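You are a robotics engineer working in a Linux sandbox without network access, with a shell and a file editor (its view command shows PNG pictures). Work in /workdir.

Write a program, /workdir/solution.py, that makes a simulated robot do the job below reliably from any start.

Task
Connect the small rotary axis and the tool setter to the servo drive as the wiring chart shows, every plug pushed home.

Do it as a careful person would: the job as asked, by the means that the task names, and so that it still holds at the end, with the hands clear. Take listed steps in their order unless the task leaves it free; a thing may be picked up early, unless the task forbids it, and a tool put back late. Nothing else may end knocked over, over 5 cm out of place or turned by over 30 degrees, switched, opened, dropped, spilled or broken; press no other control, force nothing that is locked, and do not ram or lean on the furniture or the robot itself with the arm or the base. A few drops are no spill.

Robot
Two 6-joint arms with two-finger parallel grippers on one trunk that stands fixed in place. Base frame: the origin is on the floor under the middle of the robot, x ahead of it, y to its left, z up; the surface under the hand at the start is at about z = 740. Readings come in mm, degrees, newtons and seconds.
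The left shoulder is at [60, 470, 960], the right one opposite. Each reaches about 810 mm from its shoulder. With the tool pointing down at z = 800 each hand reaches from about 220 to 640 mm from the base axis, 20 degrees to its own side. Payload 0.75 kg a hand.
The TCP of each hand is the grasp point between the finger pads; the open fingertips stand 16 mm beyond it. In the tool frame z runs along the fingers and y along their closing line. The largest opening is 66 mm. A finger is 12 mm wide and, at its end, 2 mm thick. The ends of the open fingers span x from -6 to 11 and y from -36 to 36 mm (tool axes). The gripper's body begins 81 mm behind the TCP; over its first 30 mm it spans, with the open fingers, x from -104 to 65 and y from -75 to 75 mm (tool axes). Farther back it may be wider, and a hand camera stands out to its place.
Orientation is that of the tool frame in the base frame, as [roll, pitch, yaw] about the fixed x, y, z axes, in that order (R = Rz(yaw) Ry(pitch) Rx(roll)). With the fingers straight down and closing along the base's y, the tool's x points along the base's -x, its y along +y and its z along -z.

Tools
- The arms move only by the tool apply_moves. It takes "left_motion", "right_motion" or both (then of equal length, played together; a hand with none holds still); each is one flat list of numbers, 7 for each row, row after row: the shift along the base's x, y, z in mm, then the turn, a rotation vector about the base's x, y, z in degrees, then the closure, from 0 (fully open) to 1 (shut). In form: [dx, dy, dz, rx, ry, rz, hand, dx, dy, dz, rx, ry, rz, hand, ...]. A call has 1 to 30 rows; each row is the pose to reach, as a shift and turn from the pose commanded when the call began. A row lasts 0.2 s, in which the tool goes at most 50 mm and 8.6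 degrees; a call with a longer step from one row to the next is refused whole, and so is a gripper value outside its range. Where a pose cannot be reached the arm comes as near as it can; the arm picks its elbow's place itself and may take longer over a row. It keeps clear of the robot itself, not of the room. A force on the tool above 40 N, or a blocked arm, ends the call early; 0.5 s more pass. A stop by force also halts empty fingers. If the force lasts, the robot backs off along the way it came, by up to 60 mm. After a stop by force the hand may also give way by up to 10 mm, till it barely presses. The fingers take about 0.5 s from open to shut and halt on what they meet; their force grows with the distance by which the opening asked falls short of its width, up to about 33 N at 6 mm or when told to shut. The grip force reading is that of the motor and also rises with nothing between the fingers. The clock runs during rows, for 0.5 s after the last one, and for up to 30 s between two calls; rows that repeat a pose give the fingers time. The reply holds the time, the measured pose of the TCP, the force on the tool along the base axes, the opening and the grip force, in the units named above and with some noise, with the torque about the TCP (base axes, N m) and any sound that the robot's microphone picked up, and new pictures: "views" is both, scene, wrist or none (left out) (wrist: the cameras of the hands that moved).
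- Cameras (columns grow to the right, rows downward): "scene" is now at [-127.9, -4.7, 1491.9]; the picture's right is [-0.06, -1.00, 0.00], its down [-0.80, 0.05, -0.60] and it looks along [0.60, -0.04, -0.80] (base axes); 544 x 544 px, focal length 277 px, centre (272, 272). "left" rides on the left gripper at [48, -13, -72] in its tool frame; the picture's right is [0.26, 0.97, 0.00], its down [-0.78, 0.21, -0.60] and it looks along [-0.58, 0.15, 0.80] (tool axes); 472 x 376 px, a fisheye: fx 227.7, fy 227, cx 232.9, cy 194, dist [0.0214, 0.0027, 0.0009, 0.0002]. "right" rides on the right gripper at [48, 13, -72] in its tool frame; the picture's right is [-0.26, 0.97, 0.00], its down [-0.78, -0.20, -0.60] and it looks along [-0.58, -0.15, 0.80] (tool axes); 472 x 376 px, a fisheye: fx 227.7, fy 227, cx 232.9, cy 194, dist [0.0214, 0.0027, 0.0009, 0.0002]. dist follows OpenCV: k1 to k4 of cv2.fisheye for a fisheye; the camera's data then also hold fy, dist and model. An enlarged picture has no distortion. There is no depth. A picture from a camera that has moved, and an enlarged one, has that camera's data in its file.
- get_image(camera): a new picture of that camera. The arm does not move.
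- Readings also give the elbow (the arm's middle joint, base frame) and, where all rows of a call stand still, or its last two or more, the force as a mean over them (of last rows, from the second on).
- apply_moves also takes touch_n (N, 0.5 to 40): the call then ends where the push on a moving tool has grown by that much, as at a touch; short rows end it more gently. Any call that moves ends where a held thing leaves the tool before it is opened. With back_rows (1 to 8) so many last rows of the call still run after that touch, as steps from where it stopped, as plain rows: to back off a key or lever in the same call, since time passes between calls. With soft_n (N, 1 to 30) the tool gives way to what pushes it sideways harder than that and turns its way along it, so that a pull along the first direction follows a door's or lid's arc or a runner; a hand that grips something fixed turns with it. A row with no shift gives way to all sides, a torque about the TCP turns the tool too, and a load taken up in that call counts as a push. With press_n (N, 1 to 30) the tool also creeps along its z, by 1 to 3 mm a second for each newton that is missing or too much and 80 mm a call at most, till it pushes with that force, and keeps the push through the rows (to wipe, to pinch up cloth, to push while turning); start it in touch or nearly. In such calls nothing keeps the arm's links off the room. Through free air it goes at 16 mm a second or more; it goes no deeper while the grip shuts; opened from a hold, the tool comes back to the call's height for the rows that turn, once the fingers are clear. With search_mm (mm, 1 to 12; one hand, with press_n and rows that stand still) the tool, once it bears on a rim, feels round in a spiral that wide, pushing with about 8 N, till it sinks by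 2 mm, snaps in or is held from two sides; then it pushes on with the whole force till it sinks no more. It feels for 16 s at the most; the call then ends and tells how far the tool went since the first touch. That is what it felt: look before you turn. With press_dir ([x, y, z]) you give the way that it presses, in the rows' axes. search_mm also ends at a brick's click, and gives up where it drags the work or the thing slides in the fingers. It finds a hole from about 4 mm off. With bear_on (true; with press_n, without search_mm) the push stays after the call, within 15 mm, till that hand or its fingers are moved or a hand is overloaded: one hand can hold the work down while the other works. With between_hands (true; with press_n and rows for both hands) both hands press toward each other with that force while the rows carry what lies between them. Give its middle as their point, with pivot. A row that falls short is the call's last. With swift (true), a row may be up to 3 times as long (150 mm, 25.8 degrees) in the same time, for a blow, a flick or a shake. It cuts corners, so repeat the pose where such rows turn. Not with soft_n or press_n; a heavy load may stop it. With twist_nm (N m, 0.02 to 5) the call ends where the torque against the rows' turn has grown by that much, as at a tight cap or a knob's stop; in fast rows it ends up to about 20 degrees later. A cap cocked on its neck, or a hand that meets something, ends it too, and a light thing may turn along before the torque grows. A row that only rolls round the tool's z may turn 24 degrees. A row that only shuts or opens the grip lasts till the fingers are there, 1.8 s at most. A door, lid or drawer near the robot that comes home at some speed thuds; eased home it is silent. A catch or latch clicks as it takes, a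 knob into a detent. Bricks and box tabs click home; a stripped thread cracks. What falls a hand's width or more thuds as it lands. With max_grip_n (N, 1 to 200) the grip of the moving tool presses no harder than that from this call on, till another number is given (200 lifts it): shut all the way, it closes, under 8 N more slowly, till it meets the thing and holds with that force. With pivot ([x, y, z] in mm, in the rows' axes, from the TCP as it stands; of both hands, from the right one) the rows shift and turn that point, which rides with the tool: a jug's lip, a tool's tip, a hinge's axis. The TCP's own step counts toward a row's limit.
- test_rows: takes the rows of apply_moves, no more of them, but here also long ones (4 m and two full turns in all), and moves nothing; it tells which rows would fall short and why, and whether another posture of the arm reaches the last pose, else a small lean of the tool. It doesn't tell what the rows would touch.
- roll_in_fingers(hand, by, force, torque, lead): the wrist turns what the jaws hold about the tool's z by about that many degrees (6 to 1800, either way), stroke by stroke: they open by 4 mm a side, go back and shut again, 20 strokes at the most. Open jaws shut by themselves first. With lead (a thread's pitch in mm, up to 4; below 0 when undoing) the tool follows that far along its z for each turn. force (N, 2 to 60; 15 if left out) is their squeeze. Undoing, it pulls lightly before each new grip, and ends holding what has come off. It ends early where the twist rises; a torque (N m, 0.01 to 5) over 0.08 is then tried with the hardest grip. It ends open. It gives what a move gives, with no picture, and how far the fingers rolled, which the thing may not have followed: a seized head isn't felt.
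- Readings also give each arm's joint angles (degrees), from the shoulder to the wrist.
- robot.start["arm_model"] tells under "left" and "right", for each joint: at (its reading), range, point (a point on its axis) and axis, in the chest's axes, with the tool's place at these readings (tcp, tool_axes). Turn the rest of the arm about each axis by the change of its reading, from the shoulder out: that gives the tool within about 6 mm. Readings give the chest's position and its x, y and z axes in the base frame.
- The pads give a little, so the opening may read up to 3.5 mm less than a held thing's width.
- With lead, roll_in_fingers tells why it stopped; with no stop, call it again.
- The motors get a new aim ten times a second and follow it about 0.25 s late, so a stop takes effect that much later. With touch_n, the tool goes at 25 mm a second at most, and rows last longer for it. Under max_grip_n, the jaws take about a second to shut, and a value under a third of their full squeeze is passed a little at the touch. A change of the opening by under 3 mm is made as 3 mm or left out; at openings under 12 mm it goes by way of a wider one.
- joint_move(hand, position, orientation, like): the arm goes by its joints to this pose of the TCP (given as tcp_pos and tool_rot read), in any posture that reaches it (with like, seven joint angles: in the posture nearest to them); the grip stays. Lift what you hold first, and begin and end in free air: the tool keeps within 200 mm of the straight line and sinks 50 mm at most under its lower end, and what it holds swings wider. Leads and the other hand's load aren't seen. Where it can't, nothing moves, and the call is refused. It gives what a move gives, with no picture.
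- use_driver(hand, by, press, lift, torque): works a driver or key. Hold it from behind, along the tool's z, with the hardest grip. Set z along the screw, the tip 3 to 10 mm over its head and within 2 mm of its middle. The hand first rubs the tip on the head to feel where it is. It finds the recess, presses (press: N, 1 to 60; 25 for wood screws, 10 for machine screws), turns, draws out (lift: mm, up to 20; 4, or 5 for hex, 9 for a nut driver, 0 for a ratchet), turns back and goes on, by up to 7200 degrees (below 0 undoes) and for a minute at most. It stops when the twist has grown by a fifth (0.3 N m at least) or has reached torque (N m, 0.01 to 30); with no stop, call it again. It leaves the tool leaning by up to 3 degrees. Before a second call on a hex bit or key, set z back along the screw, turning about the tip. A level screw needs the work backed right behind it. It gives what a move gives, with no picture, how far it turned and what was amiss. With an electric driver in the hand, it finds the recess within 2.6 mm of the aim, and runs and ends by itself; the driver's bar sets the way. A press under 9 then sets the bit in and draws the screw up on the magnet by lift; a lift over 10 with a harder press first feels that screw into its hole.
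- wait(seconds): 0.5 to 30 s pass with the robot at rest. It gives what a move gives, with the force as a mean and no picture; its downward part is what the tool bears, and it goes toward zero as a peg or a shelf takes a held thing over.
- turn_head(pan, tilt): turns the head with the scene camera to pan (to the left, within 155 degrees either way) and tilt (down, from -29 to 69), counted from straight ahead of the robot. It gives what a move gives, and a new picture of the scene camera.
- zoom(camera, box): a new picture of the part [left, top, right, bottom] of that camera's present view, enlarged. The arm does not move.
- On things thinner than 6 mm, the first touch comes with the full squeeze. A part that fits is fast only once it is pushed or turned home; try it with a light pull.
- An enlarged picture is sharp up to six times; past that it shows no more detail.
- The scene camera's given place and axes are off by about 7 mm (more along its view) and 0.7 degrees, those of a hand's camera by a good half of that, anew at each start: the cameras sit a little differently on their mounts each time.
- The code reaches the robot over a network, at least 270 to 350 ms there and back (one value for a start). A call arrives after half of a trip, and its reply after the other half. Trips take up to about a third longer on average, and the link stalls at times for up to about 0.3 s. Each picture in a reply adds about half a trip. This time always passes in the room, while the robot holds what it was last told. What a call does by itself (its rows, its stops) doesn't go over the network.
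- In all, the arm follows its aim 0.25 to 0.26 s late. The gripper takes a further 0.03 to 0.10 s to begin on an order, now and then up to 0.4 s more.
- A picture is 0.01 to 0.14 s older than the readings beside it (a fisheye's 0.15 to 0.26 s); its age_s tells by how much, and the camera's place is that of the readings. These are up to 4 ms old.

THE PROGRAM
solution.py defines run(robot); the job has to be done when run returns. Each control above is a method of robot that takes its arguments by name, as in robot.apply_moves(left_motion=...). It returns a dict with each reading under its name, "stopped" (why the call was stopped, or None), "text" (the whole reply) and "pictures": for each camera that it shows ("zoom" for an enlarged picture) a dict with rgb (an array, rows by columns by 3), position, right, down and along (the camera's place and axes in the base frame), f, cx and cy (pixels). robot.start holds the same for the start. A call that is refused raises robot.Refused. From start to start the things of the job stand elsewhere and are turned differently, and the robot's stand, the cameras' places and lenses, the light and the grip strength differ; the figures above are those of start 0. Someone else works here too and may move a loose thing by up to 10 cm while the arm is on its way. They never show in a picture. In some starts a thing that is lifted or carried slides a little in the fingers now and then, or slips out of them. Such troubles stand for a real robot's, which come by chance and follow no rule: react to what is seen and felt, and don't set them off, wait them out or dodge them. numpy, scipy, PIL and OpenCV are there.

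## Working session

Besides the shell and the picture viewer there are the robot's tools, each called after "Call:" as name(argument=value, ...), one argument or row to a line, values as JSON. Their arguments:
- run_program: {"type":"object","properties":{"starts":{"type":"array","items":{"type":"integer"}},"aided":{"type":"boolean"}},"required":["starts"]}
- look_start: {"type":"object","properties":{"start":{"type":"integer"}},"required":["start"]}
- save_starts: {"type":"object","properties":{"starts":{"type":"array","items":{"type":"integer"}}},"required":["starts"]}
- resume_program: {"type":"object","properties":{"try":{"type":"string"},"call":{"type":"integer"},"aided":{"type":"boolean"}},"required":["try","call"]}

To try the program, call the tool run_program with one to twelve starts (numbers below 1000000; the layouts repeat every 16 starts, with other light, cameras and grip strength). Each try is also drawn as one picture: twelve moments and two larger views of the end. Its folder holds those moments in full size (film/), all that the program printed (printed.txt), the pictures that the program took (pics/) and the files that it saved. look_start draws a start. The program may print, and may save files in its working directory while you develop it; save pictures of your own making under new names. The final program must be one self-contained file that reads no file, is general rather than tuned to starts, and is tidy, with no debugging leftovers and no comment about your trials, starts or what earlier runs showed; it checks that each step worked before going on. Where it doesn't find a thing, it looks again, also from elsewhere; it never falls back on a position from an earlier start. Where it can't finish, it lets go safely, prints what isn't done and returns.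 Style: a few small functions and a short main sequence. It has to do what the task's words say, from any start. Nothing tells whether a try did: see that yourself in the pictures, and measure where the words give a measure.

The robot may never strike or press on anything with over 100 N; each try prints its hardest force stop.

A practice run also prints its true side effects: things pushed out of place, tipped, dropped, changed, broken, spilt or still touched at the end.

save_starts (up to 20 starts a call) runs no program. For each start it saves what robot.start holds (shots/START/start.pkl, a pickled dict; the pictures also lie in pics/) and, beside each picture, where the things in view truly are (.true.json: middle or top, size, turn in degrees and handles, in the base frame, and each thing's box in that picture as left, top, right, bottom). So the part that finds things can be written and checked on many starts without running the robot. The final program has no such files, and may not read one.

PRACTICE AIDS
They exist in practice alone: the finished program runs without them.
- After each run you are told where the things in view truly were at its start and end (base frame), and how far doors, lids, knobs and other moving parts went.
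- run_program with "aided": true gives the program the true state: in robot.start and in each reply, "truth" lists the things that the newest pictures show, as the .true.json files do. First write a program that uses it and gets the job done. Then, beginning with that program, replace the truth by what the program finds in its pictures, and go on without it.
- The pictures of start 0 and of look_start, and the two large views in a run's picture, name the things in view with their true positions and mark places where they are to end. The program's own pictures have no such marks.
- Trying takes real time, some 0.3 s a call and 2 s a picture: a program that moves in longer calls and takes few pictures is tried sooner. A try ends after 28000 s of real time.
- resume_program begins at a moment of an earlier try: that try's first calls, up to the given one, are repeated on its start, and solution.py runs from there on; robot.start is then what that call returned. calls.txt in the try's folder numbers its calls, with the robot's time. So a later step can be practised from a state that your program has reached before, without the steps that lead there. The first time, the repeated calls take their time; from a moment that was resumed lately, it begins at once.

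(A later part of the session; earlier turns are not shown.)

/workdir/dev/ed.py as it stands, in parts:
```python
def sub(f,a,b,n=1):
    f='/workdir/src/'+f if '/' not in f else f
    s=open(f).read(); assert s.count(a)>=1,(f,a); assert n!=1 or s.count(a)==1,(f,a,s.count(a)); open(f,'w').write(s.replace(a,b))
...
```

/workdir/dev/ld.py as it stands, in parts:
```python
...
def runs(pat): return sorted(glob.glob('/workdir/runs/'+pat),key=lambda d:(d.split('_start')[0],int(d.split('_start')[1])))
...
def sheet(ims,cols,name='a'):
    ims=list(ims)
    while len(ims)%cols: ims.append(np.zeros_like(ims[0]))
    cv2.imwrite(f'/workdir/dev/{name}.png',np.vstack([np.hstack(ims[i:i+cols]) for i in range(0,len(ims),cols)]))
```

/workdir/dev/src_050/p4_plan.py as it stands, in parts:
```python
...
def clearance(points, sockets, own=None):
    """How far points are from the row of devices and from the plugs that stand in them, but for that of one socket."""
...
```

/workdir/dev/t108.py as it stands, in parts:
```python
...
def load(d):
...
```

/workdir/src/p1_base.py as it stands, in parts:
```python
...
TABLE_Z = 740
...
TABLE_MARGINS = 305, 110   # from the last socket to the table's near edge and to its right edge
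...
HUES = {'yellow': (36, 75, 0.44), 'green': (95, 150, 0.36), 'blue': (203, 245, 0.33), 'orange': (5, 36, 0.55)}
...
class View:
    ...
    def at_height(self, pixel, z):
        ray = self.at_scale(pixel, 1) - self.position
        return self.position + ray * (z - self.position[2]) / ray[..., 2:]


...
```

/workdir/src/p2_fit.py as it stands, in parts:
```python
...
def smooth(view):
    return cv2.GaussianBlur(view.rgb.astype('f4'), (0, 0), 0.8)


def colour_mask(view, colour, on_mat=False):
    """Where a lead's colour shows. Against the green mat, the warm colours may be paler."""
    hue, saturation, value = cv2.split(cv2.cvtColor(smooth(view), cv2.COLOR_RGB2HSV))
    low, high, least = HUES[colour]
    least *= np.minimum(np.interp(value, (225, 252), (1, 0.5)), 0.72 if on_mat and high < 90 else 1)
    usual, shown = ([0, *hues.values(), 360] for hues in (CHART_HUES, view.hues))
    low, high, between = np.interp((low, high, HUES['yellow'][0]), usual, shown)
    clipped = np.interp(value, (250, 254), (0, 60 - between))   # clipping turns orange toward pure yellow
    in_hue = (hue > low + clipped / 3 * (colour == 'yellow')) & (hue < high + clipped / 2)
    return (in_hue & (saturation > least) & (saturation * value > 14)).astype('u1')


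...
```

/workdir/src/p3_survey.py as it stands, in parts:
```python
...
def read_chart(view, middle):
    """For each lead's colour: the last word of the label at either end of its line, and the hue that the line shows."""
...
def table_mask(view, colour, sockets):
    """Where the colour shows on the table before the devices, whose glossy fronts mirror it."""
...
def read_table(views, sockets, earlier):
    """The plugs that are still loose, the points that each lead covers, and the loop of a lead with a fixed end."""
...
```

```bash
cd /workdir && cat > dev/t110.py <<'EOF'
import sys; sys.path.insert(0,'/workdir/dev')
from t108 import *
def one(d):
    S,chart,mid,V=load(d); words,hues=read_chart(chart,mid); comps=[]
    for v in V:
        hsv=cv2.cvtColor(smooth(v),cv2.COLOR_RGB2HSV); m=((hsv[...,0]<88)&(hsv[...,1]>0.25)&(hsv[...,2]>140)).astype('u1')
        pts=v.at_height(np.argwhere(m)[:,::-1],TABLE_Z+12); low,high=S[-1].point[:2]-TABLE_MARGINS+[10,10],S[0].point[:2]+[60,330]
        m[m>0]=(clearance(pts,S)>0)&((low<pts[:,:2])&(pts[:,:2]<high)).all(1)
        m=cv2.erode(m,np.ones((3,3),'u1')); n,lab=cv2.connectedComponents(m)
        comps+=[hsv[lab==k] for k in range(1,n) if (lab==k).sum()>150]
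    return d[14:],hues,comps
if __name__=='__main__':
    seen={}
    for d in runs('0[3-9]*_start*'):
        if os.path.exists(d+'/pics/000_scene.png') and len(glob.glob(d+'/pics/*_zoom.json'))>20 and d[14:17] not in ('044','046','049'): seen[d.split('_start')[1]]=d
    pickle.dump(Pool(2).map(one,list(seen.values())),open('dev/t110.pkl','wb'))
EOF
python3 dev/t110.py; cat > dev/t111.py <<'EOF'
import pickle,numpy as np
np.set_printoptions(precision=0,suppress=True,linewidth=220)
D=[]
for d,hues,comps in pickle.load(open('/workdir/dev/t110.pkl','rb')):
    h=[np.median(c[:,0]) for c in comps]
    if len(h)<2 or max(h)-min(h)<9 or d in('039_start77','040_start157'): continue
    thr=(min(h)+max(h))/2
    D.append((d,np.interp(36,(27,49),(hues['orange'],hues['yellow']),left=0) if 0 else hues['orange']+(hues['yellow']-hues['orange'])*9/22,np.vstack([c for c,x in zip(comps,h) if x<thr]),np.vstack([c for c,x in zip(comps,h) if x>thr])))
for v0,v1,ky,ko in ((250,254,1/3,1/2),(245,254,1/3,1/2),(240,254,1/3,1/2),(235,254,1/3,1/2),(240,254,1/2,1/2),(240,254,.45,.55),(230,254,.4,.5),(240,252,.4,.5)):
    E=[]
    for d,b,O,Y in D:
        def m(P):
            c=np.interp(P[:,2],(v0,v1),(0,60-b)); return (P[:,0]<b+ko*c).mean()*100,(P[:,0]>b+ky*c).mean()*100
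        (oo,oy),(yo,yy)=m(O),m(Y); E.append((100-oo,oy,100-yy,yo))
    E=np.array(E); print(v0,v1,round(ky,2),ko)
    for k,n in enumerate(('orange lost','orange as y','yellow lost','yellow as o')):
        o=np.argsort(-E[:,k])[:5]; print('   ',n,round(E[:,k].mean(),1),*[f'{D[i][0][9:]}:{E[i,k]:.0f}' for i in o],end=' |')
    print()
EOF
python3 dev/t111.py
```

```text
250 254 0.33 0.5
    orange lost 1.6 207:34 173:28 93:28 205:27 211:22 |    orange as y 1.7 207:39 173:28 93:28 205:27 211:26 |    yellow lost 1.8 93:47 173:46 205:45 189:40 61:32 |    yellow as o 1.9 93:47 173:46 205:45 189:40 61:32 |
245 254 0.33 0.5
    orange lost 1.4 173:28 93:28 205:27 207:24 211:21 |    orange as y 1.6 207:32 173:28 93:28 205:27 211:26 |    yellow lost 1.8 93:47 173:46 205:45 189:40 61:32 |    yellow as o 1.9 93:47 173:46 205:45 189:40 61:32 |
240 254 0.33 0.5
    orange lost 1.4 173:28 93:28 205:27 211:21 207:19 |    orange as y 1.5 173:28 207:28 93:28 205:27 211:26 |    yellow lost 1.8 93:47 173:46 205:45 189:40 61:32 |    yellow as o 2.0 93:47 173:46 205:45 189:40 61:32 |
235 254 0.33 0.5
    orange lost 1.3 173:28 93:27 205:27 211:21 207:16 |    orange as y 1.5 173:28 93:28 205:27 211:26 207:25 |    yellow lost 1.8 93:47 173:46 205:45 189:40 61:32 |    yellow as o 2.0 93:47 173:46 205:45 189:40 61:32 |
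240 254 0.5 0.5
    orange lost 1.4 173:28 93:28 205:27 211:21 207:19 |    orange as y 1.4 173:28 93:28 205:27 211:21 207:19 |    yellow lost 2.0 93:47 173:46 205:45 189:40 61:32 |    yellow as o 2.0 93:47 173:46 205:45 189:40 61:32 |
240 254 0.45 0.55
    orange lost 1.3 173:28 93:28 205:27 211:19 207:17 |    orange as y 1.4 173:28 93:28 205:27 211:23 207:22 |    yellow lost 1.8 93:47 173:46 205:45 189:40 61:32 |    yellow as o 2.6 93:47 173:46 205:45 189:40 61:32 |
230 254 0.4 0.5
    orange lost 1.3 173:28 93:27 205:27 211:21 207:13 |    orange as y 1.4 173:28 93:27 205:27 211:24 207:20 |    yellow lost 1.8 93:47 173:46 205:45 189:40 61:32 |    yellow as o 2.1 93:47 173:46 205:45 189:40 61:32 |
240 252 0.4 0.5
    orange lost 1.3 173:28 93:28 205:27 211:21 207:18 |    orange as y 1.4 173:28 93:28 205:27 211:24 207:23 |    yellow lost 1.8 93:47 173:46 205:45 189:40 61:32 |    yellow as o 2.2 93:47 173:46 205:45 189:40 61:32 |
```

```bash
cd /workdir && python3 - <<'EOF'
import sys; sys.path.insert(0,'dev')
from ed import *
sub('src/p2_fit.py','''    clipped = np.interp(value, (250, 254), (0, 60 - between))   # clipping turns orange toward pure yellow
    in_hue = (hue > low + clipped / 3 * (colour == 'yellow')) & (hue < high + clipped / 2)
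''','''    glare = np.interp(value, (230, 254), (0, 60 - between))   # it turns orange toward pure yellow
    in_hue = (hue > low + 0.4 * glare * (colour == 'yellow')) & (hue < high + 0.5 * glare * (colour == 'orange'))
''')
EOF
python3 dev/t107.py && python3 - <<'EOF'
import pickle,numpy as np,collections
np.set_printoptions(precision=0,suppress=True,linewidth=200)
R=pickle.load(open('/workdir/dev/t107.pkl','rb'))
for col in ('orange','yellow'):
    A=np.array([r[3:] for r in R if r[2]==col]); print(col,len(A),'own',np.percentile(A[:,7]*100,[0,0.1,1,5,50]),'other',np.percentile(A[:,8]*100,[50,90,99,99.5,100]))
print([(r[0],r[1],round(r[4]),round(r[-2],2),round(r[-1],2)) for r in R if r[2]=='yellow' and r[-1]>0.25])
EOF
cat > dev/t112.py <<'EOF'
import sys; sys.path.insert(0,'/workdir/dev')
from t108 import *
COL={'yellow':(0,255,255),'green':(0,255,0),'blue':(255,0,0),'orange':(0,0,255)}
ims=[]
for d,k in [a.split(':') for a in sys.argv[1:]]:
    S,chart,mid,V=load('/workdir/runs/'+d); _,hues=read_chart(chart,mid)
    for v in V: v.hues=hues
    t=read_table(V,S,[]); print(d,[(l.colour,round(l.score,2)) for l in t.plugs])
    v=V[int(k)]; o=np.zeros_like(v.rgb)
    for c in HUES: o[table_mask(v,c,S)>0]|=np.array(COL[c],'u1')
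    ims+=[v.rgb[200:,:,::-1],o[200:]]
sheet(ims,2)
EOF
python3 dev/t112.py 050_start204:0 050_start207:2 040_start156:0
```

```text
92 4690
orange 3176 own [62. 70. 85. 92. 98.] other [0. 0. 0. 0. 7.]
yellow 1514 own [ 52.  77.  93.  96. 100.] other [ 0.  1. 19. 23. 56.]
[('030_start48', 39, 741, np.float32(0.52), np.float32(0.56)), ('030_start48', 42, 739, np.float32(0.75), np.float32(0.35)), ('031_start54', 19, 738, np.float32(0.9), np.float32(0.36)), ('033_start68', 14, 750, np.float32(0.84), np.float32(0.31)), ('043_start183', 15, 746, np.float32(0.8), np.float32(0.33))]
050_start204 [('blue', np.float64(0.93)), ('blue', np.float64(0.93)), ('green', np.float64(0.91)), ('yellow', np.float64(0.91)), ('green', np.float64(0.91)), ('orange', np.float64(0.64)), ('orange', np.float64(0.55))]
050_start207 [('green', np.float64(0.93)), ('blue', np.float64(0.93)), ('blue', np.float64(0.92)), ('orange', np.float64(0.91)), ('green', np.float64(0.91)), ('orange', np.float64(0.82)), ('yellow', np.float64(0.8))]
040_start156 [('blue', np.float64(0.93)), ('blue', np.float64(0.93)), ('orange', np.float64(0.92)), ('green', np.float64(0.92)), ('green', np.float64(0.92)), ('orange', np.float64(0.92)), ('yellow', np.float64(0.9))]
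```

View /workdir/dev/a.png

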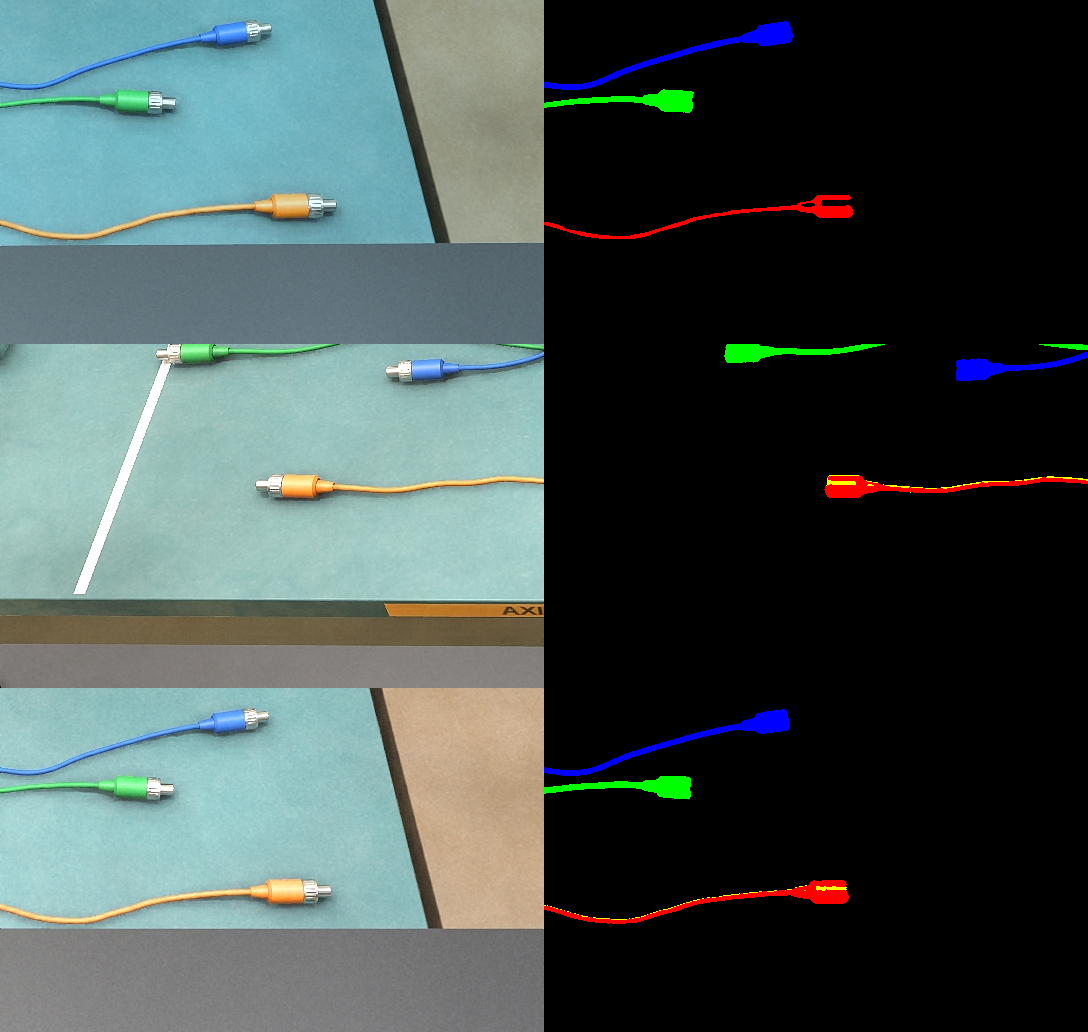

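```bash
cd /workdir && python3 - <<'EOF'
import sys; sys.path.insert(0,'dev')
from ed import *
sub('src/p2_fit.py','''(230, 254), (0, 60 - between))''','''(240, 254), (0, 60 - between))''')
sub('src/p2_fit.py','''low + 0.4 * glare * (colour == 'yellow')) & (hue < high + 0.5 * glare * (colour == 'orange'))''','''low + glare / 3 * (colour == 'yellow')) & (hue < high + glare / 2 * (colour == 'orange'))''')
EOF
python3 dev/t107.py && python3 - <<'EOF'
import pickle,numpy as np,collections
np.set_printoptions(precision=0,suppress=True,linewidth=200)
R=pickle.load(open('/workdir/dev/t107.pkl','rb'))
for col in ('orange','yellow'):
    A=np.array([r[3:] for r in R if r[2]==col]); print(col,len(A),'own',np.percentile(A[:,7]*100,[0,0.1,1,5,50]),'other',np.percentile(A[:,8]*100,[50,90,99,99.5,100]))
EOF
dev/build.sh
```

```text
92 4690
orange 3176 own [62. 70. 85. 92. 98.] other [0. 0. 0. 0. 7.]
yellow 1514 own [ 82.  91.  93.  97. 100.] other [ 0.  1. 12. 18. 47.]
1379 solution.py
```

Call:
run_program(
  starts=[211,204,1059,1091,1120,1109,1060,1096,1038,1188,1070,44],
  aided=true,
)

```text
start 211: the program ran to its end; ended at 576 s after 346 calls; force stops 0; side effects: none; picture: runs/061_start211/film.png
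truly, at the start (base frame, mm): orange lead middle [301.0, 37.0, 743.0]; orange plug middle [304.0, 280.0, 748.0], turned -1.0 degrees; orange plug middle [298.0, -205.0, 748.0], turned -1.0 degrees; green lead middle [375.0, 20.0, 743.0]; green plug middle [361.0, 262.0, 748.0], turned 3.0 degrees; green plug middle [388.0, -223.0, 748.0], turned 3.0 degrees; blue lead middle [454.0, 61.0, 743.0]; blue plug middle [452.0, 303.0, 748.0], turned 0.0 degrees; blue plug middle [455.0, -182.0, 748.0], turned 0.0 degrees; yellow lead middle [498.0, 217.0, 744.0]; yellow plug middle [478.0, 50.0, 748.0], turned -3.0 degrees
truly, at the end (base frame, mm): orange lead middle [419.0, -64.0, 760.0]; orange plug middle [537.0, 30.0, 789.0], turned -102.0 degrees; orange plug middle [537.0, -160.0, 788.0], turned 90.0 degrees; green lead middle [452.0, -42.0, 765.0]; green plug middle [537.0, 137.0, 789.0], turned -97.0 degrees; green plug middle [537.0, -214.0, 788.0], turned 92.0 degrees; blue lead middle [420.0, -28.0, 756.0]; blue plug middle [537.0, 83.0, 788.0], turned -87.0 degrees; blue plug middle [537.0, -106.0, 789.0], turned 85.0 degrees; yellow lead middle [480.0, 259.0, 755.0]; yellow plug middle [536.0, 191.0, 789.0], turned 83.0 degrees; stepped top jaw middle [393.0, 545.0, 760.0], turned 3.0 degrees; rest pad middle [427.0, -627.0, 761.0], turned -90.0 degrees; heel post middle [427.0, -669.0, 771.0], turned -90.0 degrees; master jaw middle [385.0, 630.0, 759.0], turned -6.0 degrees; locating pin middle [473.0, -627.0, 769.0], turned -90.0 degrees
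All seven plugs are home.

start 204: the program ran to its end; ended at 616 s after 367 calls; force stops 0; side effects: none; picture: runs/061_start204/film.png
truly, at the start (base frame, mm): orange lead middle [242.0, 50.0, 743.0]; orange plug middle [239.0, 293.0, 748.0], turned 1.0 degrees; orange plug middle [245.0, -192.0, 748.0], turned 1.0 degrees; green lead middle [354.0, 156.0, 743.0]; green plug middle [369.0, 396.0, 748.0], turned -4.0 degrees; green plug middle [333.0, -84.0, 748.0], turned -4.0 degrees; blue lead middle [360.0, 70.0, 744.0]; blue plug middle [318.0, 307.0, 748.0], turned 11.0 degrees; blue plug middle [397.0, -168.0, 748.0], turned 10.0 degrees; yellow lead middle [470.0, 265.0, 744.0]; yellow plug middle [482.0, 99.0, 748.0], turned -2.0 degrees
truly, at the end (base frame, mm): orange lead middle [366.0, -26.0, 760.0]; orange plug middle [487.0, 78.0, 788.0], turned -87.0 degrees; orange plug middle [487.0, -110.0, 789.0], turned -82.0 degrees; green lead middle [399.0, 10.0, 767.0]; green plug middle [487.0, 187.0, 789.0], turned -99.0 degrees; green plug middle [487.0, -163.0, 788.0], turned -93.0 degrees; blue lead middle [367.0, 26.0, 758.0]; blue plug middle [487.0, 133.0, 789.0], turned -92.0 degrees; blue plug middle [487.0, -56.0, 788.0], turned 86.0 degrees; yellow lead middle [436.0, 322.0, 755.0]; yellow plug middle [487.0, 241.0, 789.0], turned 85.0 degrees; rest pad middle [377.0, -577.0, 761.0], turned -90.0 degrees; stepped top jaw middle [343.0, 595.0, 760.0], turned 3.0 degrees; heel post middle [377.0, -619.0, 771.0], turned -90.0 degrees; locating pin middle [423.0, -577.0, 769.0], turned -90.0 degrees; stepped top jaw middle [428.0, 595.0, 760.0], turned -4.0 degrees
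All seven plugs are home.

start 1059: the program ran to its end; ended at 680 s after 427 calls; force stops 0; side effects: none; picture: runs/061_start1059/film.png
truly, at the start (base frame, mm): orange lead middle [301.0, 37.0, 743.0]; orange plug middle [304.0, 280.0, 748.0], turned -1.0 degrees; orange plug middle [298.0, -205.0, 748.0], turned -1.0 degrees; green lead middle [375.0, 20.0, 743.0]; green plug middle [361.0, 262.0, 748.0], turned 3.0 degrees; green plug middle [388.0, -222.0, 748.0], turned 3.0 degrees; blue lead middle [454.0, 61.0, 743.0]; blue plug middle [452.0, 303.0, 748.0], turned 0.0 degrees; blue plug middle [455.0, -182.0, 748.0], turned 0.0 degrees; yellow lead middle [498.0, 218.0, 744.0]; yellow plug middle [477.0, 51.0, 748.0], turned -3.0 degrees
truly, at the end (base frame, mm): orange lead middle [417.0, -83.0, 759.0]; orange plug middle [537.0, 29.0, 788.0], turned -88.0 degrees; orange plug middle [537.0, -160.0, 789.0], turned 86.0 degrees; green lead middle [461.0, -41.0, 757.0]; green plug middle [537.0, 138.0, 788.0], turned -91.0 degrees; green plug middle [537.0, -214.0, 789.0], turned 87.0 degrees; blue lead middle [419.0, -31.0, 759.0]; blue plug middle [536.0, 84.0, 789.0], turned -95.0 degrees; blue plug middle [537.0, -106.0, 788.0], turned 88.0 degrees; yellow lead middle [482.0, 264.0, 755.0]; yellow plug middle [537.0, 191.0, 789.0], turned 84.0 degrees; stepped top jaw middle [393.0, 545.0, 760.0], turned 3.0 degrees; rest pad middle [427.0, -627.0, 761.0], turned -90.0 degrees; heel post middle [427.0, -669.0, 771.0], turned -90.0 degrees; master jaw middle [385.0, 630.0, 759.0], turned -6.0 degrees; locating pin middle [473.0, -627.0, 769.0], turned -90.0 degrees
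a plug was not carried freely: stopped in row 5 (left hand): the held thing left the tool; the commanded pose is now the measured one
All seven plugs are home.

start 1091: the program ran to its end; ended at 476 s after 291 calls; force stops 0; side effects: none; picture: runs/061_start1091/film.png
truly, at the start (base frame, mm): orange lead middle [301.0, 37.0, 743.0]; orange plug middle [304.0, 280.0, 748.0], turned -1.0 degrees; orange plug middle [298.0, -205.0, 748.0], turned -1.0 degrees; green lead middle [375.0, 20.0, 743.0]; green plug middle [361.0, 262.0, 748.0], turned 3.0 degrees; green plug middle [388.0, -223.0, 748.0], turned 3.0 degrees; blue lead middle [454.0, 61.0, 743.0]; blue plug middle [452.0, 303.0, 748.0], turned 0.0 degrees; blue plug middle [455.0, -182.0, 748.0], turned 0.0 degrees; yellow lead middle [498.0, 217.0, 744.0]; yellow plug middle [478.0, 50.0, 748.0], turned -3.0 degrees
truly, at the end (base frame, mm): orange lead middle [418.0, -65.0, 760.0]; orange plug middle [537.0, 29.0, 789.0], turned -95.0 degrees; orange plug middle [537.0, -160.0, 788.0], turned 87.0 degrees; green lead middle [451.0, -42.0, 766.0]; green plug middle [537.0, 137.0, 789.0], turned -94.0 degrees; green plug middle [537.0, -214.0, 787.0], turned 95.0 degrees; blue lead middle [419.0, -28.0, 757.0]; blue plug middle [537.0, 83.0, 788.0], turned -93.0 degrees; blue plug middle [537.0, -106.0, 789.0], turned 85.0 degrees; yellow lead middle [481.0, 259.0, 754.0]; yellow plug middle [537.0, 190.0, 789.0], turned 87.0 degrees; stepped top jaw middle [393.0, 545.0, 760.0], turned 3.0 degrees; rest pad middle [427.0, -627.0, 761.0], turned -90.0 degrees; heel post middle [427.0, -669.0, 771.0], turned -90.0 degrees; master jaw middle [385.0, 630.0,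 759.0], turned -6.0 degrees; locating pin middle [473.0, -627.0, 769.0], turned -90.0 degrees
All seven plugs are home.

start 1120: the program ran to its end; ended at 760 s after 504 calls; force stops 0; side effects: none; picture: runs/061_start1120/film.png
truly, at the start (base frame, mm): orange lead middle [417.0, -2.0, 744.0]; orange plug middle [360.0, 233.0, 748.0], turned 15.0 degrees; orange plug middle [477.0, -235.0, 748.0], turned 8.0 degrees; green lead middle [337.0, -83.0, 743.0]; green plug middle [323.0, 159.0, 748.0], turned 3.0 degrees; green plug middle [352.0, -325.0, 748.0], turned 3.0 degrees; blue lead middle [453.0, -103.0, 743.0]; blue plug middle [460.0, 137.0, 748.0], turned 3.0 degrees; blue plug middle [447.0, -343.0, 748.0], turned 2.0 degrees; yellow lead middle [455.0, 131.0, 744.0]; yellow plug middle [471.0, -29.0, 751.0], turned 66.0 degrees; wiring chart middle [715.0, -112.0, 873.0], turned -90.0 degrees
truly, at the end (base frame, mm): orange lead middle [391.0, -132.0, 761.0]; orange plug middle [487.0, -70.0, 788.0], turned -92.0 degrees; orange plug middle [487.0, -260.0, 788.0], turned 90.0 degrees; green lead middle [404.0, -133.0, 760.0]; green plug middle [487.0, 37.0, 788.0], turned -89.0 degrees; green plug middle [487.0, -314.0, 788.0], turned 86.0 degrees; blue lead middle [376.0, -114.0, 763.0]; blue plug middle [487.0, -16.0, 788.0], turned -91.0 degrees; blue plug middle [487.0, -206.0, 787.0], turned 97.0 degrees; yellow lead middle [436.0, 173.0, 753.0]; yellow plug middle [487.0, 90.0, 788.0], turned 94.0 degrees; stepped top jaw middle [343.0, 445.0, 760.0], turned 3.0 degrees; master jaw middle [335.0, 530.0, 759.0], turned -6.0 degrees; stepped top jaw middle [428.0, 445.0, 760.0], turned -4.0 degrees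; master jaw middle [420.0, 530.0, 759.0], turned 7.0 degrees; rest pad middle [377.0, -727.0, 761.0], turned -90.0 degrees
a plug was not carried freely: stopped in row 5 (right hand): the held thing left the tool; the commanded pose is now the measured one
All seven plugs are home.

start 1109: the program ran to its end; ended at 716 s after 443 calls; force stops 0; side effects: none; picture: runs/061_start1109/film.png
truly, at the start (base frame, mm): orange lead middle [293.0, 72.0, 743.0]; orange plug middle [298.0, 314.0, 748.0], turned -1.0 degrees; orange plug middle [289.0, -171.0, 748.0], turned -1.0 degrees; green lead middle [382.0, -26.0, 743.0]; green plug middle [327.0, 210.0, 748.0], turned 13.0 degrees; green plug middle [436.0, -263.0, 748.0], turned 13.0 degrees; blue lead middle [480.0, -102.0, 743.0]; blue plug middle [488.0, 140.0, 748.0], turned -2.0 degrees; blue plug middle [472.0, -345.0, 748.0], turned -2.0 degrees; yellow lead middle [446.0, 180.0, 744.0]; yellow plug middle [435.0, 17.0, 748.0], turned -4.0 degrees
truly, at the end (base frame, mm): orange lead middle [367.0, -128.0, 759.0]; orange plug middle [487.0, -20.0, 788.0], turned -95.0 degrees; orange plug middle [487.0, -210.0, 789.0], turned 83.0 degrees; green lead middle [403.0, -85.0, 760.0]; green plug middle [487.0, 87.0, 789.0], turned -96.0 degrees; green plug middle [486.0, -264.0, 789.0], turned 80.0 degrees; blue lead middle [387.0, -51.0, 760.0]; blue plug middle [487.0, 33.0, 789.0], turned -98.0 degrees; blue plug middle [487.0, -156.0, 789.0], turned 85.0 degrees; yellow lead middle [437.0, 226.0, 754.0]; yellow plug middle [487.0, 141.0, 789.0], turned 81.0 degrees; stepped top jaw middle [343.0, 495.0, 760.0], turned 3.0 degrees; master jaw middle [335.0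, 580.0, 759.0], turned -6.0 degrees; stepped top jaw middle [428.0, 495.0, 760.0], turned -4.0 degrees; master jaw middle [420.0, 580.0, 759.0], turned 7.0 degrees; rest pad middle [377.0, -677.0, 761.0], turned -90.0 degrees
a plug was not carried freely: stopped in row 6 (left hand): the held thing left the tool; the commanded pose is now the measured one
a plug was not carried freely: stopped in row 5 (left hand): the held thing left the tool; the commanded pose is now the measured one
All seven plugs are home.

start 1060: the program ran to its end; ended at 941 s after 610 calls; force stops 0; side effects: none; picture: runs/061_start1060/film.png
truly, at the start (base frame, mm): orange lead middle [332.0, 29.0, 745.0]; orange plug middle [339.0, 270.0, 749.0], turned -6.0 degrees; orange plug middle [333.0, -210.0, 748.0], turned 0.0 degrees; green lead middle [340.0, 131.0, 743.0]; green plug middle [300.0, 369.0, 748.0], turned 11.0 degrees; green plug middle [378.0, -106.0, 748.0], turned 4.0 degrees; blue lead middle [532.0, 2.0, 743.0]; blue plug middle [537.0, 246.0, 748.0], turned -4.0 degrees; blue plug middle [538.0, -241.0, 748.0], turned 0.0 degrees; yellow lead middle [520.0, 238.0, 744.0]; yellow plug middle [508.0, 65.0, 748.0], turned 8.0 degrees
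truly, at the end (base frame, mm): orange lead middle [423.0, 3.0, 757.0]; orange plug middle [537.0, 79.0, 788.0], turned -91.0 degrees; orange plug middle [537.0, -110.0, 787.0], turned 97.0 degrees; green lead middle [451.0, 8.0, 766.0]; green plug middle [537.0, 186.0, 789.0], turned -176.0 degrees; green plug middle [537.0, -164.0, 788.0], turned 91.0 degrees; blue lead middle [439.0, 13.0, 757.0]; blue plug middle [537.0, 133.0, 788.0], turned -92.0 degrees; blue plug middle [537.0, -56.0, 787.0], turned 95.0 degrees; yellow lead middle [489.0, 283.0, 752.0]; yellow plug middle [537.0, 241.0, 788.0], turned 90.0 degrees; rest pad middle [427.0, -577.0, 761.0], turned -90.0 degrees; heel post middle [427.0, -619.0, 771.0], turned -90.0 degrees; stepped top jaw middle [393.0, 595.0, 760.0], turned 3.0 degrees; locating pin middle [473.0, -577.0, 769.0], turned -90.0 degrees; pin holder middle [450.0, -640.0, 748.0], turned -90.0 degrees
something is in the way of the left hand
something is in the way of the left hand
the fingers did not get round the yellow plug
the yellow plug is not where it was
the yellow plug is not where it was
All seven plugs are home.

start 1096: the program ran to its end; ended at 492 s after 292 calls; force stops 0; side effects: none; picture: runs/061_start1096/film.png
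truly, at the start (base frame, mm): orange lead middle [277.0, 121.0, 743.0]; orange plug middle [265.0, 363.0, 748.0], turned 3.0 degrees; orange plug middle [288.0, -121.0, 748.0], turned 2.0 degrees; green lead middle [291.0, 13.0, 744.0]; green plug middle [327.0, 250.0, 748.0], turned -9.0 degrees; green plug middle [249.0, -225.0, 748.0], turned -6.0 degrees; blue lead middle [356.0, -28.0, 743.0]; blue plug middle [373.0, 214.0, 748.0], turned -4.0 degrees; blue plug middle [339.0, -270.0, 748.0], turned -4.0 degrees; yellow lead middle [462.0, 220.0, 744.0]; yellow plug middle [464.0, 55.0, 748.0], turned -6.0 degrees
truly, at the end (base frame, mm): orange lead middle [367.0, -75.0, 760.0]; orange plug middle [487.0, 29.0, 789.0], turned -99.0 degrees; orange plug middle [487.0, -160.0, 789.0], turned 87.0 degrees; green lead middle [401.0, -43.0, 764.0]; green plug middle [487.0, 137.0, 788.0], turned -89.0 degrees; green plug middle [487.0, -214.0, 787.0], turned 98.0 degrees; blue lead middle [368.0, -24.0, 756.0]; blue plug middle [487.0, 83.0, 788.0], turned -91.0 degrees; blue plug middle [487.0, -106.0, 788.0], turned 88.0 degrees; yellow lead middle [436.0, 271.0, 754.0]; yellow plug middle [487.0, 191.0, 789.0], turned 88.0 degrees; rest pad middle [377.0, -627.0, 761.0], turned -90.0 degrees; stepped top jaw middle [343.0, 545.0, 760.0], turned 3.0 degrees; heel post middle [377.0, -669.0, 771.0], turned -90.0 degrees; locating pin middle [423.0, -627.0, 769.0], turned -90.0 degrees; stepped top jaw middle [428.0, 545.0, 760.0], turned -4.0 degrees
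All seven plugs are home.

start 1038: the program ran to its end; ended at 543 s after 349 calls; force stops 0; side effects: none; picture: runs/061_start1038/film.png
truly, at the start (base frame, mm): orange lead middle [291.0, -5.0, 743.0]; orange plug middle [339.0, 233.0, 748.0], turned -11.0 degrees; orange plug middle [244.0, -243.0, 748.0], turned -11.0 degrees; green lead middle [372.0, -6.0, 743.0]; green plug middle [409.0, 232.0, 748.0], turned -6.0 degrees; green plug middle [329.0, -243.0, 748.0], turned -9.0 degrees; blue lead middle [371.0, -114.0, 744.0]; blue plug middle [369.0, 124.0, 748.0], turned -6.0 degrees; blue plug middle [364.0, -355.0, 748.0], turned 0.0 degrees; yellow lead middle [443.0, 143.0, 744.0]; yellow plug middle [435.0, -14.0, 748.0], turned -7.0 degrees
truly, at the end (base frame, mm): orange lead middle [367.0, -156.0, 757.0]; orange plug middle [487.0, -70.0, 787.0], turned -91.0 degrees; orange plug middle [487.0, -260.0, 788.0], turned -85.0 degrees; green lead middle [401.0, -142.0, 768.0]; green plug middle [487.0, 37.0, 789.0], turned -101.0 degrees; green plug middle [487.0, -314.0, 789.0], turned 83.0 degrees; blue lead middle [392.0, -125.0, 758.0]; blue plug middle [487.0, -16.0, 788.0], turned -93.0 degrees; blue plug middle [487.0, -206.0, 788.0], turned 86.0 degrees; yellow lead middle [436.0, 172.0, 753.0]; yellow plug middle [487.0, 91.0, 788.0], turned 91.0 degrees; stepped top jaw middle [343.0, 445.0, 760.0], turned 3.0 degrees; master jaw middle [335.0, 530.0, 759.0], turned -6.0 degrees; stepped top jaw middle [428.0, 445.0, 760.0], turned -4.0 degrees; master jaw middle [420.0, 530.0, 759.0], turned 7.0 degrees; stepped top jaw middle [513.0, 445.0, 760.0], turned 9.0 degrees
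All seven plugs are home.

start 1188: the program ran to its end; ended at 593 s after 361 calls; force stops 0; side effects: none; picture: runs/061_start1188/film.png
truly, at the start (base frame, mm): orange lead middle [332.0, 29.0, 745.0]; orange plug middle [339.0, 270.0, 749.0], turned -6.0 degrees; orange plug middle [334.0, -210.0, 748.0], turned 0.0 degrees; green lead middle [340.0, 131.0, 743.0]; green plug middle [299.0, 369.0, 748.0], turned 11.0 degrees; green plug middle [378.0, -106.0, 748.0], turned 4.0 degrees; blue lead middle [532.0, 2.0, 743.0]; blue plug middle [536.0, 246.0, 748.0], turned -4.0 degrees; blue plug middle [538.0, -241.0, 748.0], turned 0.0 degrees; yellow lead middle [520.0, 238.0, 744.0]; yellow plug middle [508.0, 66.0, 748.0], turned 8.0 degrees
truly, at the end (base frame, mm): orange lead middle [422.0, 0.0, 758.0]; orange plug middle [537.0, 79.0, 788.0], turned -93.0 degrees; orange plug middle [537.0, -110.0, 789.0], turned 85.0 degrees; green lead middle [450.0, 11.0, 769.0]; green plug middle [537.0, 188.0, 788.0], turned -34.0 degrees; green plug middle [537.0, -164.0, 789.0], turned 83.0 degrees; blue lead middle [425.0, 38.0, 756.0]; blue plug middle [537.0, 133.0, 788.0], turned -94.0 degrees; blue plug middle [537.0, -56.0, 788.0], turned 94.0 degrees; yellow lead middle [478.0, 301.0, 755.0]; yellow plug middle [537.0, 241.0, 789.0], turned 89.0 degrees; stepped top jaw middle [393.0, 595.0, 760.0], turned 3.0 degrees; rest pad middle [427.0, -577.0, 761.0], turned -90.0 degrees; heel post middle [427.0, -619.0, 771.0], turned -90.0 degrees; locating pin middle [473.0, -577.0, 769.0], turned -90.0 degrees; master jaw middle [385.0, 680.0, 759.0], turned -6.0 degrees
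All seven plugs are home.

start 1070: the program ran to its end; ended at 603 s after 375 calls; force stops 0; side effects: none; picture: runs/061_start1070/film.png
truly, at the start (base frame, mm): orange lead middle [291.0, -5.0, 743.0]; orange plug middle [339.0, 233.0, 748.0], turned -11.0 degrees; orange plug middle [244.0, -243.0, 748.0], turned -11.0 degrees; green lead middle [372.0, -6.0, 743.0]; green plug middle [409.0, 232.0, 748.0], turned -6.0 degrees; green plug middle [329.0, -243.0, 748.0], turned -9.0 degrees; blue lead middle [371.0, -114.0, 744.0]; blue plug middle [369.0, 124.0, 748.0], turned -6.0 degrees; blue plug middle [364.0, -355.0, 748.0], turned 0.0 degrees; yellow lead middle [443.0, 143.0, 744.0]; yellow plug middle [435.0, -14.0, 748.0], turned -7.0 degrees; wiring chart middle [729.0, -72.0, 873.0], turned -88.0 degrees
truly, at the end (base frame, mm): orange lead middle [367.0, -154.0, 756.0]; orange plug middle [487.0, -70.0, 788.0], turned -91.0 degrees; orange plug middle [486.0, -260.0, 787.0], turned -108.0 degrees; green lead middle [406.0, -137.0, 769.0]; green plug middle [487.0, 37.0, 789.0], turned 89.0 degrees; green plug middle [487.0, -314.0, 787.0], turned 90.0 degrees; blue lead middle [390.0, -124.0, 758.0]; blue plug middle [487.0, -16.0, 789.0], turned -95.0 degrees; blue plug middle [486.0, -206.0, 789.0], turned 83.0 degrees; yellow lead middle [434.0, 171.0, 753.0]; yellow plug middle [487.0, 91.0, 788.0], turned 89.0 degrees; stepped top jaw middle [343.0, 445.0, 760.0], turned 3.0 degrees; master jaw middle [335.0, 530.0, 759.0], turned -6.0 degrees; stepped top jaw middle [428.0, 445.0, 760.0], turned -4.0 degrees; master jaw middle [420.0, 530.0, 759.0], turned 7.0 degrees; stepped top jaw middle [513.0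, 445.0, 760.0], turned 9.0 degrees
All seven plugs are home.

start 44: the program ran to its end; ended at 566 s after 327 calls; force stops 0; side effects: none; picture: runs/061_start44/film.png
truly, at the start (base frame, mm): orange lead middle [242.0, 50.0, 743.0]; orange plug middle [239.0, 293.0, 748.0], turned 1.0 degrees; orange plug middle [245.0, -192.0, 748.0], turned 1.0 degrees; green lead middle [354.0, 156.0, 743.0]; green plug middle [369.0, 396.0, 748.0], turned -4.0 degrees; green plug middle [333.0, -84.0, 748.0], turned -4.0 degrees; blue lead middle [360.0, 70.0, 744.0]; blue plug middle [318.0, 307.0, 748.0], turned 11.0 degrees; blue plug middle [397.0, -168.0, 748.0], turned 10.0 degrees; yellow lead middle [470.0, 265.0, 744.0]; yellow plug middle [482.0, 99.0, 748.0], turned -2.0 degrees
truly, at the end (base frame, mm): orange lead middle [367.0, -19.0, 760.0]; orange plug middle [487.0, 79.0, 788.0], turned -89.0 degrees; orange plug middle [487.0, -110.0, 789.0], turned -80.0 degrees; green lead middle [401.0, 7.0, 767.0]; green plug middle [487.0, 187.0, 788.0], turned -86.0 degrees; green plug middle [487.0, -164.0, 788.0], turned 89.0 degrees; blue lead middle [367.0, 27.0, 756.0]; blue plug middle [487.0, 133.0, 788.0], turned -90.0 degrees; blue plug middle [487.0, -56.0, 788.0], turned 94.0 degrees; yellow lead middle [436.0, 321.0, 754.0]; yellow plug middle [487.0, 240.0, 789.0], turned 88.0 degrees; rest pad middle [377.0, -577.0, 761.0], turned -90.0 degrees; stepped top jaw middle [343.0, 595.0, 760.0], turned 3.0 degrees; heel post middle [377.0, -619.0, 771.0], turned -90.0 degrees; locating pin middle [423.0, -577.0, 769.0], turned -90.0 degrees; stepped top jaw middle [428.0, 595.0, 760.0], turned -4.0 degrees
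All seven plugs are home.
```

```bash
cd /workdir; cat dev/multi.py | head -20; grep -n "SETBACK\|^PLUG\|^TOW\|NONE\|  miss\|^PUSH\|  cost\|chart hues\|^offset\|fingertips" runs/061_start1060/log.txt | cut -c1-200 | head -70
```

```text
import sys; sys.path.insert(0,'/workdir/dev')
from ld import *; globals().update(src())
size=int(sys.argv[1]); ims=[]
for spec in sys.argv[2:]:
    r,ns=spec.split(':'); d=runs(r.replace('_','_start'))[0]; K=pickle.load(open(d+'/out.pkl','rb'))
    for n in map(int,ns.split(',')):
        cs=[]; txt=f'{r} #{n}'; v=None
        for name,k,pos,*a in K:
            if k!=n: continue
            v=view(d,k,pos)
            if name=='plug': cs+=plug_outline(v,Part(*a[3])); txt+=f' p{a[4]:.2f}'
            if name=='ring': cs+=ring_outline(v,Part(*a[2])); txt+=f' r{a[3]:.2f}'
        ims.append(draw(v or view(d,n),cs,size,txt))
sheet(ims,min(len(ims),1900//size))
3:chart hues [ 26.2  47.  124.7 218.8]
5:  fingertips left [ 1.5 -0.   1.8] 1.21
9:offset left [17.8 17.8 -0.2] [[571.7 264.5 786. ]
15:  fingertips right [ 4.4  2.4 -3.2] 1.40
19:offset right [17.1 14.2  1. ] [[ 567.9  -38.   786. ]
33:  cost [1.8]
34:PLUG yellow [519.8  78.5 748.3] left along -9 tilt 19 roll 18
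44:  miss [ 3.2  0.2 -1.3]
86:PUSH yellow left clicked True steps 0 travel 13.62 most 3.40 pin [ 9.5 -0.7  0.9] lever 28.60
100:  cost [13.2, 25.2]
103:TOW blue [ 545.9 -229.1  748.3] right at [ 550.9 -185.4  742. ] 88.39 tilt 0 roll -30 by [-75  32   0] 0.00
139:  cost [0.9, 25.2]
142:TOW blue [551.1 272.9 748.3] left at [551.5 228.9 742. ] 85.81 tilt 0 roll -24 by [-100  -64    0] -25.00
185:  cost [1.2, 1.4]
186:PLUG blue [ 488.5 -210.7  748.3] right along -9 tilt 25 roll 6
196:  miss [-0.4  0.   0.3]
201:PLUG blue [550.3 259.7 748.3] left along -13 tilt 25 roll -12
208:SETBACK something is in the way of the left hand
230:  miss [ 0.4 -0.9 -1.2]
272:PUSH yellow left clicked True steps 0 travel 16.12 most 4.10 pin [ 9.  -0.9  0.3] lever 30.82
285:  cost [1.0, 4.2]
286:PLUG blue [ 488.8 -213.1  748.3] right along -9 tilt 25 roll 6
296:  miss [-0.3 -0.6  0.3]
301:PLUG blue [550.3 259.7 748.3] left along -9 tilt 13 roll -18
311:  miss [2.2 2.8 6.2]
316:SETBACK something is in the way of the left hand
338:  miss [-9.1  0.6 -8.3]
346:  miss [-9.8  1.7 -8.2]
354:  miss [-11.6  -0.3  -7.7]
356:SETBACK the fingers did not get round the yellow plug
375:  miss [-11.7  -1.1  -8.2]
378:  fit_plug #90 yellow [552.3 269.9 772.2] 17.92 21.27 score 0.71 share 0.27 NONE
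379:SETBACK the yellow plug is not where it was
387:  fit_plug #94 yellow [550.9 263.4 789.3] 7.18 -6.60 score 0.54 share 0.27 NONE
398:  cost [4.2]
399:PLUG yellow [560.2 270.2 748.3] left along -9 tilt 30 roll 0
409:  miss [  5.6   8.1 -12.2]
412:  fit_plug #98 yellow [534.4 262.4 768. ] 4.62 7.33 score -0.11 share 0.21 NONE
413:SETBACK the yellow plug is not where it was
426:  cost [0.0]
427:PLUG yellow [500.5 340.1 748.3] left along -9 tilt 25 roll 0
437:  miss [1.8 1.6 1.5]
479:PUSH yellow left clicked True steps 0 travel 15.92 most 2.80 pin [ 8.6 -0.8  0.5] lever 29.28
493:  cost [1.7, 18.9]
496:TOW blue [550.  266.  748.3] left at [513.4 222.2 742. ] -112.64 tilt 0 roll 12 by [-100  -64    0] 0.00
539:  cost [2.4, 0.1]
540:PLUG blue [ 491.3 -216.5  748.3] right along -9 tilt 13 roll 12
550:  miss [-1.1  0.7 -0.4]
555:PLUG blue [447.5 206.6 748.3] left along -9 tilt 25 roll 0
565:  miss [-0.8  0.3 -0. ]
609:PUSH blue right clicked True steps 0 travel 16.40 most 1.60 pin [9.2 0.5 1.5] lever 30.78
648:PUSH blue left clicked True steps 0 travel 16.41 most 1.60 pin [ 9.9 -1.1  0.7] lever 30.79
660:  cost [0.2, 1.1]
661:PLUG orange [ 340.1 -199.4  748.3] right along -9 tilt 25 roll 0
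671:  miss [-0.1 -1.5  0.6]
676:PLUG orange [352.5 300.5 748.3] left along -5 tilt 25 roll 0
686:  miss [0.5 0.7 2.7]
730:PUSH orange right clicked True steps 0 travel 16.80 most 0 pin [10.9  0.9  0.4] lever 29.54
769:PUSH orange left clicked True steps 0 travel 15.03 most 0.60 pin [ 9.9 -1.2  1. ] lever 28.34
779:  cost [0.7, 0.0]
780:PLUG green [391.1 -95.1 748.3] right along -9 tilt 25 roll 0
790:  miss [-0.5 -1.8  0.4]
795:PLUG green [312.  400.5 748.3] left along -9 tilt 25 roll 0
805:  miss [ 0.5 -0.1 -0.1]
849:PUSH green right clicked True steps 0 travel 16.79 most 0.30 pin [11.   0.2  0.9] lever 30.11
890:PUSH green left clicked True steps 0 travel 17.11 most 4.50 pin [ 9.9 -1.  -0.1] lever 29.28
```

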